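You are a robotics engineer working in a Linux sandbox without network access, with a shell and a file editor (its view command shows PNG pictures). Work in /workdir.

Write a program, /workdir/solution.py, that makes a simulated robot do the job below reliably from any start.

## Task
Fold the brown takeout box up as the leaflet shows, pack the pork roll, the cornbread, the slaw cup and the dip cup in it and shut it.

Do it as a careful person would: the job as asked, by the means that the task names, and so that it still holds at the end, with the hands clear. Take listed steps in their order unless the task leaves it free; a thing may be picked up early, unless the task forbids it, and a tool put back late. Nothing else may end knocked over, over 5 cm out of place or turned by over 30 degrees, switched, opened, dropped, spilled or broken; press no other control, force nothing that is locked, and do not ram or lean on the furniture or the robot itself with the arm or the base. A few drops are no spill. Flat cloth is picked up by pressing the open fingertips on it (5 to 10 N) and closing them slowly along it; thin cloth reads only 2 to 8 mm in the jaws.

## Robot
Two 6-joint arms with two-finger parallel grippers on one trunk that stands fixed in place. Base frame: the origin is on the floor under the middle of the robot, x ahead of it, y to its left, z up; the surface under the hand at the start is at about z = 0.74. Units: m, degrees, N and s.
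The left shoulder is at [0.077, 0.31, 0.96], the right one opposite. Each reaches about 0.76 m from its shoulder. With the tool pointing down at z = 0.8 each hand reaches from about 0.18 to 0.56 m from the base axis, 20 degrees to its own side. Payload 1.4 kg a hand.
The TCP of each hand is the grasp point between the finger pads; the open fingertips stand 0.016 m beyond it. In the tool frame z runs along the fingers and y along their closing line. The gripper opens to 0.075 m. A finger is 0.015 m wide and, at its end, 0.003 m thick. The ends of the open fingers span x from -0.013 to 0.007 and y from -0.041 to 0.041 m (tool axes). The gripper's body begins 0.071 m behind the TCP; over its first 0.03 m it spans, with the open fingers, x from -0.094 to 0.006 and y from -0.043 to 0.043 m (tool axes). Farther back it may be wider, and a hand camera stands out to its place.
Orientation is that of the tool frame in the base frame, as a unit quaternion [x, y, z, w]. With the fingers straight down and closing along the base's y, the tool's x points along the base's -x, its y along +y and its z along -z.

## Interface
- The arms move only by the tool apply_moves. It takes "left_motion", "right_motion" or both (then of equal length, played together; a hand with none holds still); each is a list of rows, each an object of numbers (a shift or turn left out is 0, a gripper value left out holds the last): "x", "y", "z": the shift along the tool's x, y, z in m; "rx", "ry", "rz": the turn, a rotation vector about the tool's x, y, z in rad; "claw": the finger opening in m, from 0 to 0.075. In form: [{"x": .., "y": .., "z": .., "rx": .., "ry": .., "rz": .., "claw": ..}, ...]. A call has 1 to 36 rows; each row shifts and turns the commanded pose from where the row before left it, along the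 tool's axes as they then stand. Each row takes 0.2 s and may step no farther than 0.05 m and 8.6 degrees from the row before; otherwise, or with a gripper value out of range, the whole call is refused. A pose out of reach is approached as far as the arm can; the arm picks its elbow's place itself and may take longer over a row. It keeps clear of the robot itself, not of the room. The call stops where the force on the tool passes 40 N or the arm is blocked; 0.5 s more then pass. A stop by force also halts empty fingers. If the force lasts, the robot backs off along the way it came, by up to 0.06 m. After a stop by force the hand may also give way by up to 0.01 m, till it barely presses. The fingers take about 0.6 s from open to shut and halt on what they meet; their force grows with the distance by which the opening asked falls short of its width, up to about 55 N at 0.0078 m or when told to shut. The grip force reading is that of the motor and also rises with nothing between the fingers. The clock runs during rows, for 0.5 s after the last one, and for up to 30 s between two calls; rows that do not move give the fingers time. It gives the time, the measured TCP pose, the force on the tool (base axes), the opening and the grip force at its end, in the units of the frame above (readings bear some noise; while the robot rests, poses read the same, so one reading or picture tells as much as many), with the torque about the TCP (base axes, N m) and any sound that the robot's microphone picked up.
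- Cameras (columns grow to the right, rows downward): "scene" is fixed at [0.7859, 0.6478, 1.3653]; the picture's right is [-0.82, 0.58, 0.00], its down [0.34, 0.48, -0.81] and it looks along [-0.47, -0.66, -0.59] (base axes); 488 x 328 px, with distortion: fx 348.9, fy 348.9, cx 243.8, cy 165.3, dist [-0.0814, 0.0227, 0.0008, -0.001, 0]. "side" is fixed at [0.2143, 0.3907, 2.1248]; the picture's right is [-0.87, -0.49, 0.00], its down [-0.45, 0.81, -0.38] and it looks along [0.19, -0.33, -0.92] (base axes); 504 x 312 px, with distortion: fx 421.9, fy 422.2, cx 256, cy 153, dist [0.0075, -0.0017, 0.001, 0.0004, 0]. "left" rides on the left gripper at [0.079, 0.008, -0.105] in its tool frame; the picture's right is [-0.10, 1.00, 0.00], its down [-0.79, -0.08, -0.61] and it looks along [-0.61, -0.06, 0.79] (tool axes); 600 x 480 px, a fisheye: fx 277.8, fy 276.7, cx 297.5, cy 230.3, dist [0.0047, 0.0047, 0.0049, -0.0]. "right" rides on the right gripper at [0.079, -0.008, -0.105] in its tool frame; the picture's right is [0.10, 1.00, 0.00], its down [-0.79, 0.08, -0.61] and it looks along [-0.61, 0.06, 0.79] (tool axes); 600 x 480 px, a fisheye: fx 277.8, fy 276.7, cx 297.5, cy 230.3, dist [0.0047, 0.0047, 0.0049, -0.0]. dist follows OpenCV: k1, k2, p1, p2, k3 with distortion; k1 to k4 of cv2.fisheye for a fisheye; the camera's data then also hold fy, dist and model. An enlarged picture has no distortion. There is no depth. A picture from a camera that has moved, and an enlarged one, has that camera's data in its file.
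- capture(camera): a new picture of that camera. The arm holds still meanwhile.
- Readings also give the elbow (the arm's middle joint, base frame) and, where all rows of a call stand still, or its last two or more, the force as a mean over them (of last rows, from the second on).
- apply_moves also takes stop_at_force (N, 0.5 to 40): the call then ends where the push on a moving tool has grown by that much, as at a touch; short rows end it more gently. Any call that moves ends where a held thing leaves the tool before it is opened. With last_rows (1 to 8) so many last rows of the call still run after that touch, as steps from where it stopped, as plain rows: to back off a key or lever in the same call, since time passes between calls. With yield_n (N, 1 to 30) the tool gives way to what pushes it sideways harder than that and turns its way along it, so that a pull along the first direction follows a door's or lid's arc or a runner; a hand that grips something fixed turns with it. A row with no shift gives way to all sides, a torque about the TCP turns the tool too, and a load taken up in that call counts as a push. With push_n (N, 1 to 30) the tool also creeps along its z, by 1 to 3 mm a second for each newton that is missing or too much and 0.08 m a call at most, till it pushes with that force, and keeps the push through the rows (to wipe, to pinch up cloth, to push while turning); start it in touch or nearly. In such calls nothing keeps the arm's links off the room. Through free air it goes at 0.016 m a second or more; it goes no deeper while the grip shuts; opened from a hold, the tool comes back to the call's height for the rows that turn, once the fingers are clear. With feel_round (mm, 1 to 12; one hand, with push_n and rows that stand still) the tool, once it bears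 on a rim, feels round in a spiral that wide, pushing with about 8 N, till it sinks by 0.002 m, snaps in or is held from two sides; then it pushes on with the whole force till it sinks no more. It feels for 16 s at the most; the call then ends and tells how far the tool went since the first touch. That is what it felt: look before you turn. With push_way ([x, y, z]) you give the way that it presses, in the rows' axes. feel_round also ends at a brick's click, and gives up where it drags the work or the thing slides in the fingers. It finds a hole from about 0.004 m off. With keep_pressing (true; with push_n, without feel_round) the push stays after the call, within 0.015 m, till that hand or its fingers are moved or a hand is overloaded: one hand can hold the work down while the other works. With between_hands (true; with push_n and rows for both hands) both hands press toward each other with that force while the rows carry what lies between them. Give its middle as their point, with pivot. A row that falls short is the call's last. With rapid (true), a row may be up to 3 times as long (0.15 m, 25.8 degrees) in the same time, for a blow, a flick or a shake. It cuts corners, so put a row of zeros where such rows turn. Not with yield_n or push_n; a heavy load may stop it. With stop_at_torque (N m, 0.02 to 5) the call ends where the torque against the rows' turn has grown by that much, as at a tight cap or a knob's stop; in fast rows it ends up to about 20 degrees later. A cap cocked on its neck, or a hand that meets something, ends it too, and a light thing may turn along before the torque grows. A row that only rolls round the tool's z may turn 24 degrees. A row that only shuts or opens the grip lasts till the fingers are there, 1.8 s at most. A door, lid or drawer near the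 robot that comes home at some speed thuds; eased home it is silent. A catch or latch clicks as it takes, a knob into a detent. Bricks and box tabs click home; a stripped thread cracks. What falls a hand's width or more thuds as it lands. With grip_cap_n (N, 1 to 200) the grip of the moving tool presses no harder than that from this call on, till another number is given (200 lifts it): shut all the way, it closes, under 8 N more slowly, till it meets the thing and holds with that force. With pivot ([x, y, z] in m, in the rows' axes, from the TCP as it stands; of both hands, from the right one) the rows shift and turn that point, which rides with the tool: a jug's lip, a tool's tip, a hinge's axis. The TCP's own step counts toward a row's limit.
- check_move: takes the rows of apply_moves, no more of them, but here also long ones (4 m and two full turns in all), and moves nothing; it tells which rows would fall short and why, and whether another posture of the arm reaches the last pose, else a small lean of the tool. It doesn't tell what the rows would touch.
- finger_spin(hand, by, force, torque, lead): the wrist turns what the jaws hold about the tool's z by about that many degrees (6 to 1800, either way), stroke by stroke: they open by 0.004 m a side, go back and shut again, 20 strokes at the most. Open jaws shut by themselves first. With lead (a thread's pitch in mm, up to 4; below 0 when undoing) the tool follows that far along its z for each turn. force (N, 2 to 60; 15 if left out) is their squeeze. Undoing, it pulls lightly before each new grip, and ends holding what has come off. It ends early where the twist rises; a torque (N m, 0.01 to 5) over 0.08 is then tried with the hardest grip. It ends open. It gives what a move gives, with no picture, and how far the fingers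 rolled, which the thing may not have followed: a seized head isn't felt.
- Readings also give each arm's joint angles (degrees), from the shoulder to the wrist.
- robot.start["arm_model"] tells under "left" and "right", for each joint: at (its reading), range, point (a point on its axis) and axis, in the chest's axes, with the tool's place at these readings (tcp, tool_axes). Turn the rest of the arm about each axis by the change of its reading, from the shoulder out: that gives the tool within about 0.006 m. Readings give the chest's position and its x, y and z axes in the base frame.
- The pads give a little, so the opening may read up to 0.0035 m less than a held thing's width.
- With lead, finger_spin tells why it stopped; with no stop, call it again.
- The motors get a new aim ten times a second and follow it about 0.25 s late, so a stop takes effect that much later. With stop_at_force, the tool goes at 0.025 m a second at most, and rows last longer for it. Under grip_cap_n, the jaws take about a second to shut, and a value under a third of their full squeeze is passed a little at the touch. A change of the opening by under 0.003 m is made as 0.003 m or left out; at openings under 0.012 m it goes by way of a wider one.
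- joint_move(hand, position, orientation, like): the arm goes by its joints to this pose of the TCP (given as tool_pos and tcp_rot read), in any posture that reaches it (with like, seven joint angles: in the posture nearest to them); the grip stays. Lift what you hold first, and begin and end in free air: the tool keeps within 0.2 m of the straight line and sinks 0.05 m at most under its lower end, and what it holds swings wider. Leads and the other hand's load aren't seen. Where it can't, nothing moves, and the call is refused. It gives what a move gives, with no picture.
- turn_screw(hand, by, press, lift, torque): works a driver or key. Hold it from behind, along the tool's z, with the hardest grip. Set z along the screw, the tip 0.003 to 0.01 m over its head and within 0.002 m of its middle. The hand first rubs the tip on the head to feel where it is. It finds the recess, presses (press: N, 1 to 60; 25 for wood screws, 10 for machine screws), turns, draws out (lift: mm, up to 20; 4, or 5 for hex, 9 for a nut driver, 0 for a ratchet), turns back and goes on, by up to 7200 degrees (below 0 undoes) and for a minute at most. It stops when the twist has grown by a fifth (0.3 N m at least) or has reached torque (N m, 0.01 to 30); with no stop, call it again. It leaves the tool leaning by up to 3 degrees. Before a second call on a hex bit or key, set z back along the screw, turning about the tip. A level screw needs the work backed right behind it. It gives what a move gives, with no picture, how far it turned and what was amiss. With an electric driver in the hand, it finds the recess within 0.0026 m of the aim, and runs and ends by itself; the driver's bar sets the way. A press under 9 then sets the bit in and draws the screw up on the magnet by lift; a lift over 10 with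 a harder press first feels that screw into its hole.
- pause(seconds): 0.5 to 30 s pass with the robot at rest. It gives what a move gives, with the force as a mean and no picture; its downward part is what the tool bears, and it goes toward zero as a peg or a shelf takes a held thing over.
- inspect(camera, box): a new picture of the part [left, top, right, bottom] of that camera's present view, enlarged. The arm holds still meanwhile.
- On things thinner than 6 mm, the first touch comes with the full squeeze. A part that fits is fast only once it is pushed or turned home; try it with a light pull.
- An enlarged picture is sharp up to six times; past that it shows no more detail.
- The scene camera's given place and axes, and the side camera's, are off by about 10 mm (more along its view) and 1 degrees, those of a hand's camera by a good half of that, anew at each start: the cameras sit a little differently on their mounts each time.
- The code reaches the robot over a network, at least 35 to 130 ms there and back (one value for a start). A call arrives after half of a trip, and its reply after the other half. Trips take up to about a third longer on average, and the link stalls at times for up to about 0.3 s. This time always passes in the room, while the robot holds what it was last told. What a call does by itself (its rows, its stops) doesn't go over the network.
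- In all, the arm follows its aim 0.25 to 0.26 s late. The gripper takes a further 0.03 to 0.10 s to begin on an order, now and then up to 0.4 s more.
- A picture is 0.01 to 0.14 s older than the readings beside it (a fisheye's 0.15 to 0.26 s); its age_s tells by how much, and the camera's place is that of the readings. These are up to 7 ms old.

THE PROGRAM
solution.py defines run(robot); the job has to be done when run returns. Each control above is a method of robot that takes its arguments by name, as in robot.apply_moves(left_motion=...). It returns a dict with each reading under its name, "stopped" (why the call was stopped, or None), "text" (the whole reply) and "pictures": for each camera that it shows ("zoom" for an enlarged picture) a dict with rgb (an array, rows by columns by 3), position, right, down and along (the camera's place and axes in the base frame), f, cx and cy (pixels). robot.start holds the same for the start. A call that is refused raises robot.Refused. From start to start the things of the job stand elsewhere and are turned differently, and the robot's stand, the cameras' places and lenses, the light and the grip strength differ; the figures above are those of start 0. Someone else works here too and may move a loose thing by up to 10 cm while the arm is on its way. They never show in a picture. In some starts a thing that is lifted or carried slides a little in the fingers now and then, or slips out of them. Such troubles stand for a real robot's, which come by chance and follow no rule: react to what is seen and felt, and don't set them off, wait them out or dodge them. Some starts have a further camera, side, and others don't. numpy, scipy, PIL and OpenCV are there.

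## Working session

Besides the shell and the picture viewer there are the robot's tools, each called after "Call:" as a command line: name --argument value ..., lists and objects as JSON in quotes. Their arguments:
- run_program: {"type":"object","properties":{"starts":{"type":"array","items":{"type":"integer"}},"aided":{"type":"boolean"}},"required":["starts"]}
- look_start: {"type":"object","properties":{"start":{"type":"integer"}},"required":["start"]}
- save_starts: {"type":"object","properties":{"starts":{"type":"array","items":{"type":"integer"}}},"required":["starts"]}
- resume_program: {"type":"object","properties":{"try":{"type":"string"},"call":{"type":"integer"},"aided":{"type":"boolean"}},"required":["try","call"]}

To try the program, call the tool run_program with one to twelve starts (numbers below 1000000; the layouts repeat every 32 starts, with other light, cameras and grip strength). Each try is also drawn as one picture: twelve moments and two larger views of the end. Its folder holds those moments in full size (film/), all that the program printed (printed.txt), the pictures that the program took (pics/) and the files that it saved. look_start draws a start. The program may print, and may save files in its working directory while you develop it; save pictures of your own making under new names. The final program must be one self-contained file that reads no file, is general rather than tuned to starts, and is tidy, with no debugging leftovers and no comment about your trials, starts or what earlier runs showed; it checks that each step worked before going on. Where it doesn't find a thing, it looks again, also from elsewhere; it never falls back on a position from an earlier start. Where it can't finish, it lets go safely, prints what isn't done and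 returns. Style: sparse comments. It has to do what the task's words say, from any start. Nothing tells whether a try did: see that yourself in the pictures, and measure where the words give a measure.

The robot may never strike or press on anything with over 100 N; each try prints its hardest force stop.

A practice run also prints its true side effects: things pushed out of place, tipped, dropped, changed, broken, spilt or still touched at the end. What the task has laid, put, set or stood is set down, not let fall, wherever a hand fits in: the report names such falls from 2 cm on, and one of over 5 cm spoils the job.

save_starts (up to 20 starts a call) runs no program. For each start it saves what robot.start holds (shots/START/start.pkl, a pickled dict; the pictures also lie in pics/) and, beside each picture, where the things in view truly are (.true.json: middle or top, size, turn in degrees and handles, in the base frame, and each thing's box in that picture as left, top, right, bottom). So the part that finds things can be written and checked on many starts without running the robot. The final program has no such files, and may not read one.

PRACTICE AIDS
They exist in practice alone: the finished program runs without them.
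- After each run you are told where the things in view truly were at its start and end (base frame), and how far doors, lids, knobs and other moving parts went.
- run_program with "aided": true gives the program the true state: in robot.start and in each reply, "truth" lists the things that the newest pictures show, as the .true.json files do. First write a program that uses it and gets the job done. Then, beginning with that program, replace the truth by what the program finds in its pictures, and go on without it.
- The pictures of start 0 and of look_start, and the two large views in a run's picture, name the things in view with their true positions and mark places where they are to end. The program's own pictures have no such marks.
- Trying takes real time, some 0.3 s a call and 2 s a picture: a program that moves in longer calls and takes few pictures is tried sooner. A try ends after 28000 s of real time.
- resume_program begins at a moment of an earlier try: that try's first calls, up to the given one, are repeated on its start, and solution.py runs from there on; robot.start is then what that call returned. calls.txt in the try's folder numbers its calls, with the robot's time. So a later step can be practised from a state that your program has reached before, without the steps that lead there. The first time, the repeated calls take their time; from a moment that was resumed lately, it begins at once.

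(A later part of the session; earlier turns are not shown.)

```bash
cd /workdir && ls && ls dev runs | tail -50 && wc -l dev/*.py && cat /tmp/run.py
```

```text
blank.png
dev
geo.py
last.sh
lay.py
lock
log.txt
m.png
m2.png
mk.sh
mont.py
obs.pkl
old
ov.py
pics
res.sh
runs
shots
solution.py
start0
t.py
t2.py
tools
032_start17
033_start17
034_start17
035_start17
036_start17
037_start17
038_start17
039_start17
040_start17
041_start17
042_start17
043_start17
043_start3
043_start8
044_start17
045_start17
046_start17
046_start2
046_start3
046_start5
046_start8
046_start9
047_start17
048_start17
049_start17
050_start17
051_start17
052_start17
053_start17
054_start17
055_start17
056_start17
057_start17
058_start17
059_start17
060_start17
061_start17
062_start17
063_start17
064_start17
065_start17
066_start17
067_start17
068_start17
069_start17
070_start17
071_start17
072_start17
073_start17
074_start17
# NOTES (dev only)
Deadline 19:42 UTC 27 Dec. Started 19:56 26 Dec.
   340 dev/act.py
   173 dev/act_old.py
   241 dev/cal.py
    25 dev/cam.py
   151 dev/core.py
    53 dev/dbg.py
   321 dev/do.py
    84 dev/food.py
    79 dev/front.py
    16 dev/lib0.py
    75 dev/lib1.py
   146 dev/model.py
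   378 dev/plan.py
    73 dev/vis.py
    19 dev/x1.py
  2174 total
def run(robot):
    H,L,R,B=resume(robot,'/workdir/runs/074_start17/s_far.pkl'); HIDE.update(('lbe','rbe','rs','rfe','lfe','ls','top','iw','fw'))
    try:
        n='near wing'
        spots=[B.w(x,y,CARD) for x in (-.04,0,.04) for y in (.17,.2,.23)]
        H.fold([tuck_sweep(B,n,a,128) for a in (-.02,0,.02)],spots,load=12,hold=2)
        keep(H,'s10')
        boxes=[B]+[B.bent({'back':a,'lid':a/10}) for a in (15,30,45,60,75,88)]
        arm,haul,Q=H.haul([Haul(boxes,n,vec(0.028,s*0.03,0)) for n,s in (('near wing',1),('far wing',-1))])
        arm.path([(t.P,t.turn@Q) for t in haul.touches[-2:2:-1]]); log('back',tstr(arm.last))
        tip,Q=arm.goal
        arm.path([(tip,Q,ZERO,ZERO,0.03,3),(tip-Q[:,2]*0.05,Q)],grip_cap_n=200)
        H.T.take(arm.last); H.park(arm); H.T.look()
        keep(H,'s11')
        options=[(*o,sw,a) for sw in [lid_sweep(B,0)] for a in (L,R) for o in sw.options(a,H.things,1)]
        score,Q,entry,_,sw,arm=max(options,key=lambda o:o[0]); log('LID',arm.name,score,Q[:,2]@B.R,Q[:,0]@B.R)
        H.travel(arm,entry,sw.touches[0].turn@Q)
        tips=H.stroke(arm,None,Q,sw.touches)
        robot.capture(camera='scene')
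        arm.path([(tips[-1],Q,-UP*9,ZERO,None,4)]); log('press',tstr(arm.last))
        arm.go(tips[-1]+UP*0.06); log('up',H.T.take(arm.last))
        H.park(arm); log(tstr(robot.pause(seconds=3))); H.T.look()
        keep(H,'s12')
    except (Failed,AssertionError) as e:
        log('FAIL',e)
    robot.capture(camera='scene'); robot.capture(camera='side')
```

```bash
cd /workdir && cat dev/core.py dev/model.py
```

```text
import time

import cv2
import numpy as np
from scipy.optimize import least_squares
from scipy.spatial.transform import Rotation as Rot

TABLE = 0.74
CARD = 0.003
UP = np.array([0.0, 0.0, 1.0])
ZERO = np.zeros(3)
TIP = np.array([0.0, 0.0, 0.016])
WRIST = np.array([0.0447, 0.0, 0.182])
UPPER, FORE, HAND = 0.264, 0.2522, 0.074
GAINS = np.array([80.0, 80, 80, 10, 10, 10])
LIMITS = np.array([[-148, -88, 16, -88, -88, -118], [173, 118, 175, 88, 88, 118]])
SIDE = {'left': 1, 'right': -1}


def vec(*v):
    return np.array(v, float)


def norm(v):
    return np.linalg.norm(v, axis=-1)


def unit(v):
    v = np.asarray(v, float)
    return v / np.maximum(norm(v), 1e-12)[..., None]


def capped(v, most):
    return v * min(1.0, most / max(norm(v), 1e-9))


def expm(v):
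    return cv2.Rodrigues(np.asarray(v, float))[0]


def logm(R):
    return Rot.from_matrix(R).as_rotvec()


def sind(a):
    return np.sin(np.radians(a))


def cosd(a):
    return np.cos(np.radians(a))


def about(k, a):
    R = np.zeros(np.shape(a) + (3, 3))
    i, j = (k + 1) % 3, (k + 2) % 3
    R[..., k, k] = 1
    R[..., i, i] = R[..., j, j] = cosd(a)
    R[..., j, i] = sind(a)
    R[..., i, j] = -R[..., j, i]
    return R


def rx(a):
    return about(0, a)


def ry(a):
    return about(1, a)


def rz(a):
    return about(2, a)


def hor(az):
    return rz(az)[..., 0]


def lean(az, tilt):
    """Direction that is tilted from straight down toward the azimuth."""
    return (rz(az) @ ry(180 - np.asarray(tilt)))[..., 2]


def frame(z, x):
    """Tool axes from the fingers' direction and the camera's side."""
    z = unit(z)
    y = unit(np.cross(z, x))
    return np.stack([np.cross(y, z), y, z + 0 * y], -1)


def azimuth(v):
    return np.degrees(np.arctan2(v[..., 1], v[..., 0]))


def wrap(a):
    return (a + 180) % 360 - 180


def shoulder(name):
    return vec(0.06, 0.3 * SIDE[name], 0.96)


def ik(name, tip, R):
    """Joint angles for fingertip poses, and the reach left over."""
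    w = tip - R @ WRIST - shoulder(name)
    a = azimuth(w)
    L = rz(-a) @ R
    yaw = np.degrees(np.arcsin(np.clip(L[..., 1, 2], -1, 1)))
    pitch = np.degrees(np.arctan2(L[..., 0, 2], L[..., 2, 2])) % 360
    r = norm(w[..., :2]) - 0.02 - HAND * sind(pitch)
    h = w[..., 2] - HAND * cosd(pitch)
    d = np.hypot(r, h)
    el = np.arccos(np.clip((d * d - UPPER ** 2 - FORE ** 2) / (2 * UPPER * FORE), -1, 1))
    sh = np.degrees(np.arctan2(r, h) - np.arctan2(FORE * np.sin(el), UPPER + FORE * np.cos(el)))
    el = np.degrees(el) + 13.76
    roll = azimuth((rx(yaw) @ ry(-pitch) @ L)[..., 0])
    return np.stack([a, sh, el, pitch - sh - el, yaw, roll], -1), UPPER + FORE - d


def links(name, q):
    """Shoulder, elbow, wrist joints and fingertip, and the tool's axes."""
    a, sh, el, bend, yaw, roll = np.moveaxis(q, -1, 0)
    A = rz(a)
    pts = [shoulder(name) + A[..., 0] * 0.02]
    for length, angle in ((UPPER, sh), (FORE, sh + el - 13.76), (HAND, sh + el + bend)):
        pts.append(pts[-1] + (A @ ry(angle))[..., 2] * length)
    R = A @ ry(sh + el + bend) @ rx(-yaw) @ rz(roll)
    return pts + [pts[-1] + R @ WRIST], R


def fk(name, q):
    pts, R = links(name, q)
    return pts[-1], R


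def jacobian(name, q):
    """Fingertip shift and turn for each joint's turn."""
    pts, R = links(name, q)
    A = rz(q[..., 0])
    axes = [A[..., 2], A[..., 1], A[..., 1], A[..., 1], -(A @ ry(q[..., 1:4].sum(-1)))[..., 0], R[..., 2]]
    points = [shoulder(name), *pts[:4], pts[3]]
    return np.stack([np.concatenate([np.cross(a, pts[4] - p), a], -1) for a, p in zip(axes, points)], -1)


def loaded(name, q, force):
    """The angles that the soft joints must be asked for to push with this force."""
    return q + np.degrees(force @ jacobian(name, q)[..., :3, :] / GAINS)


def slack(q):
    return np.minimum(q - LIMITS[0], LIMITS[1] - q).min(-1)


def mirrored(points):
    return [(-x, y) for x, y in points[::-1]]


def both_halves(points):
    return points + mirrored(points)


def make_panels():
    """Parent, hinge point, way out from the hinge and outline of each panel on the flat blank."""
    ear = [(104.8, 88.3), (152.5, 88.3), (152.5, 128), (142.3, 147.7), (104.8, 147.7)]
    wing = [(97, 150.7), (106, 152.4), (115, 158.7), (124, 169), (133, 182.7), (141.5, 200.4), (141.5, 293), (97, 310)]
    side = [(101.6, -88.8), (154.4, -88.8), (154.4, 88.8), (101.6, 88.8)]
    table = {
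        'base': (None, (0, 0), (0, 1), both_halves([(101.6, -91.5), (101.6, 91.8)])),
        'front': ('base', (0, -91.5), (0, -1), both_halves([(102.6, -144.6), (102.6, -91.5)])),
        'top': ('front', (0, -144.6), (0, -1), both_halves([(99, -151.3), (99, -144.6)])),
        'inner': ('top', (0, -151.3), (0, -1), both_halves([(95.9, -202), (98.7, -151.3)])),
        'back': ('base', (0, 91.8), (0, 1), both_halves([(101.1, 91.8), (101.1, 144.7)])),
        'lid': ('back', (0, 144.7), (0, 1), both_halves([(97.2, 144.7), (97.2, 317.6)])),
        'flap': ('lid', (0, 317.6), (0, 1), both_halves([(91.5, 317.6), (80, 362)])),
    }
    for name, s, turn in (('near', 1, list), ('far', -1, mirrored)):
        table[name] = 'base', (s * 101.6, 0), (s, 0), turn(side)
        table[name + ' back ear'] = name, (s * 128.6, 88.3), (0, 1), turn(ear)
        table[name + ' front ear'] = name, (s * 128.6, -88.3), (0, -1), turn([(x, -y) for x, y in ear[::-1]])
        table[name + ' wing'] = 'lid', (s * 97, 247), (s, 0), turn(wing)
    return {name: (parent, vec(*hinge, 0) / 1000, vec(*out, 0), np.c_[outline, np.zeros(len(outline))] / 1000)
            for name, (parent, hinge, out, outline) in table.items()}


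PANELS = make_panels()


class Box:
    def __init__(self, x, y, yaw, angles=None):
        self.set(x, y, yaw)
        self.angles = dict.fromkeys(PANELS, 0.0) | (angles or {})

    def set(self, x, y, yaw):
        self.c, self.yaw, self.R = vec(x, y, TABLE), yaw, rz(yaw)

    def w(self, *p):
        return self.c + self.R @ np.array(p, float).ravel()

    def b(self, p):
        return (p - self.c) @ self.R

    def bent(self, angles):
        return Box(*self.c[:2], self.yaw, self.angles | angles)

    def place(self, name):
        """Turn and shift that carry the panel from the flat blank to where it is."""
        parent, hinge, out, _ = PANELS[name]
        if parent is None:
            return self.R, self.c + UP * CARD / 2
        R, t = self.place(parent)
        turned = R @ expm(np.cross(out, UP) * np.radians(self.angles[name]))
        return turned, t + (R - turned) @ hinge

    def hinge(self, name):
        """Middle of the hinge, and the panel's axes: out from the hinge, along it, off the inner face."""
        R, t = self.place(name)
        _, hinge, out, _ = PANELS[name]
        return t + R @ hinge, R @ np.stack([out, np.cross(UP, out), UP], 1)

    def slab(self, name):
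        R, t = self.place(name)
        outline = PANELS[name][3]
        low, high = outline.min(0), outline.max(0)
        return t + R @ (low + high) / 2, R, (high - low + UP * CARD) / 2

    def slabs(self, skip=()):
        """The panels that stand up from the table."""
        slabs = [self.slab(name) for name in PANELS if name not in skip]
        return [s for s in slabs if s[0][2] > TABLE + CARD]


def span(name):
    _, hinge, out, outline = PANELS[name]
    return ((outline - hinge) @ out).max() + (span('inner') if name == 'top' else 0)


def hand_balls(width):
    """Balls that fill the hand, in the tool's axes from the fingertip; the tips come first."""
    balls = []
    for depth, count in ((2, 2), (8, 3), (15, 3), (23, 4), (32, 4), (43, 4), (55, 4), (68, 4)):
        r = max(1.5, np.interp(depth, (0, 28, 68), (2, 6.5, 23.5)) / 2)
        for x in np.linspace(6 - r, -7 - 0.93 * depth + r, count):
            balls += [(x, s * (width * 500 + r), -depth, r) for s in (1, -1)]
    balls += [(x, y, -88, 15) for x in (-8, -32, -56, -82) for y in (-30, 0, 30)]
    balls += [(-45, 0, -125, 32), (-45, 0, -165, 30), (-82, 0, -116, 17), (85, 0, -132, 20)] + [(x, 0, -134, 8) for x in (5, 25, 45)]
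    return np.array(balls) / 1000


WRIST_BALLS = np.array([(-70, 0, 78, 33), (-70, 0, 55, 31), (-25, 0, 66, 32), (-3, 0, 10, 47)]) / 1000
FOREARM_BALLS = np.array([(0, 0, -42, 40), (0, 0, -100, 35), (0, 0, -150, 38), (0, 0, -195, 48), (10, 0, -240, 70)]) / 1000


FINGERS = 56


def body(name, q, width=0.0):
    pts, R = links(name, q)
    swing, slope = rz(q[..., 0]), q[..., 1] + q[..., 2]
    parts = (pts[4], R, hand_balls(width)), (pts[2], swing @ ry(slope + q[..., 3]), WRIST_BALLS), (pts[2], swing @ ry(slope), FOREARM_BALLS)
    centres = [p[..., None, :] + balls[:, :3] @ np.swapaxes(axes, -1, -2) for p, axes, balls in parts]
    return np.concatenate(centres, -2).astype(np.float32), np.concatenate([balls[:, 3] for _, _, balls in parts]).astype(np.float32)


def coarse(centres, radii):
    keep = (radii > 0.0075) | (np.arange(len(radii)) < 2)
    return centres[..., keep, :], radii[keep]


def slab_gap(centres, radii, slabs):
    flat = centres.reshape(-1, 3).T
    gap = np.ones(flat.shape[1], np.float32)
    for middle, R, half in slabs:
        d = np.abs(np.float32(R.T) @ flat - np.float32(middle @ R)[:, None]) - np.float32(half)[:, None]
        gap = np.minimum(gap, np.sqrt((np.maximum(d, 0) ** 2).sum(0)) + np.minimum(d.max(0), 0))
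    return (gap.reshape(centres.shape[:-1]) - radii).min(-1)


def ball_gap(centres, radii, others, other_radii):
    flat = centres.reshape(-1, 3)
    square = (others ** 2).sum(1)[:, None] - 2 * others @ flat.T + (flat ** 2).sum(1)
    gap = (np.sqrt(np.maximum(square, 0)) - other_radii[:, None]).min(0)
    return (gap.reshape(centres.shape[:-1]) - radii).min(-1)


def jut(R, way, width=0.0):
    """How far the chisel-shaped tips stand out that way from the point between them."""
    d = way @ R
    return np.maximum(0.006 * d[..., 0], -0.007 * d[..., 0]) + (width / 2 + 0.002) * np.abs(d[..., 1])


def lowest(R, width=0.0):
    return jut(R, -UP, width)


TRUNK = [(vec(*middle), np.eye(3), vec(*half)) for middle, half in (
    ((0.03, 0, 0.826), (0.134, 0.435, 0.035)), ((0, 0, 0.9), (0.14, 0.12, 0.06)),
    ((0.06, 0.3, 0.94), (0.055, 0.05, 0.1)), ((0.06, -0.3, 0.94), (0.055, 0.05, 0.1)))]
```

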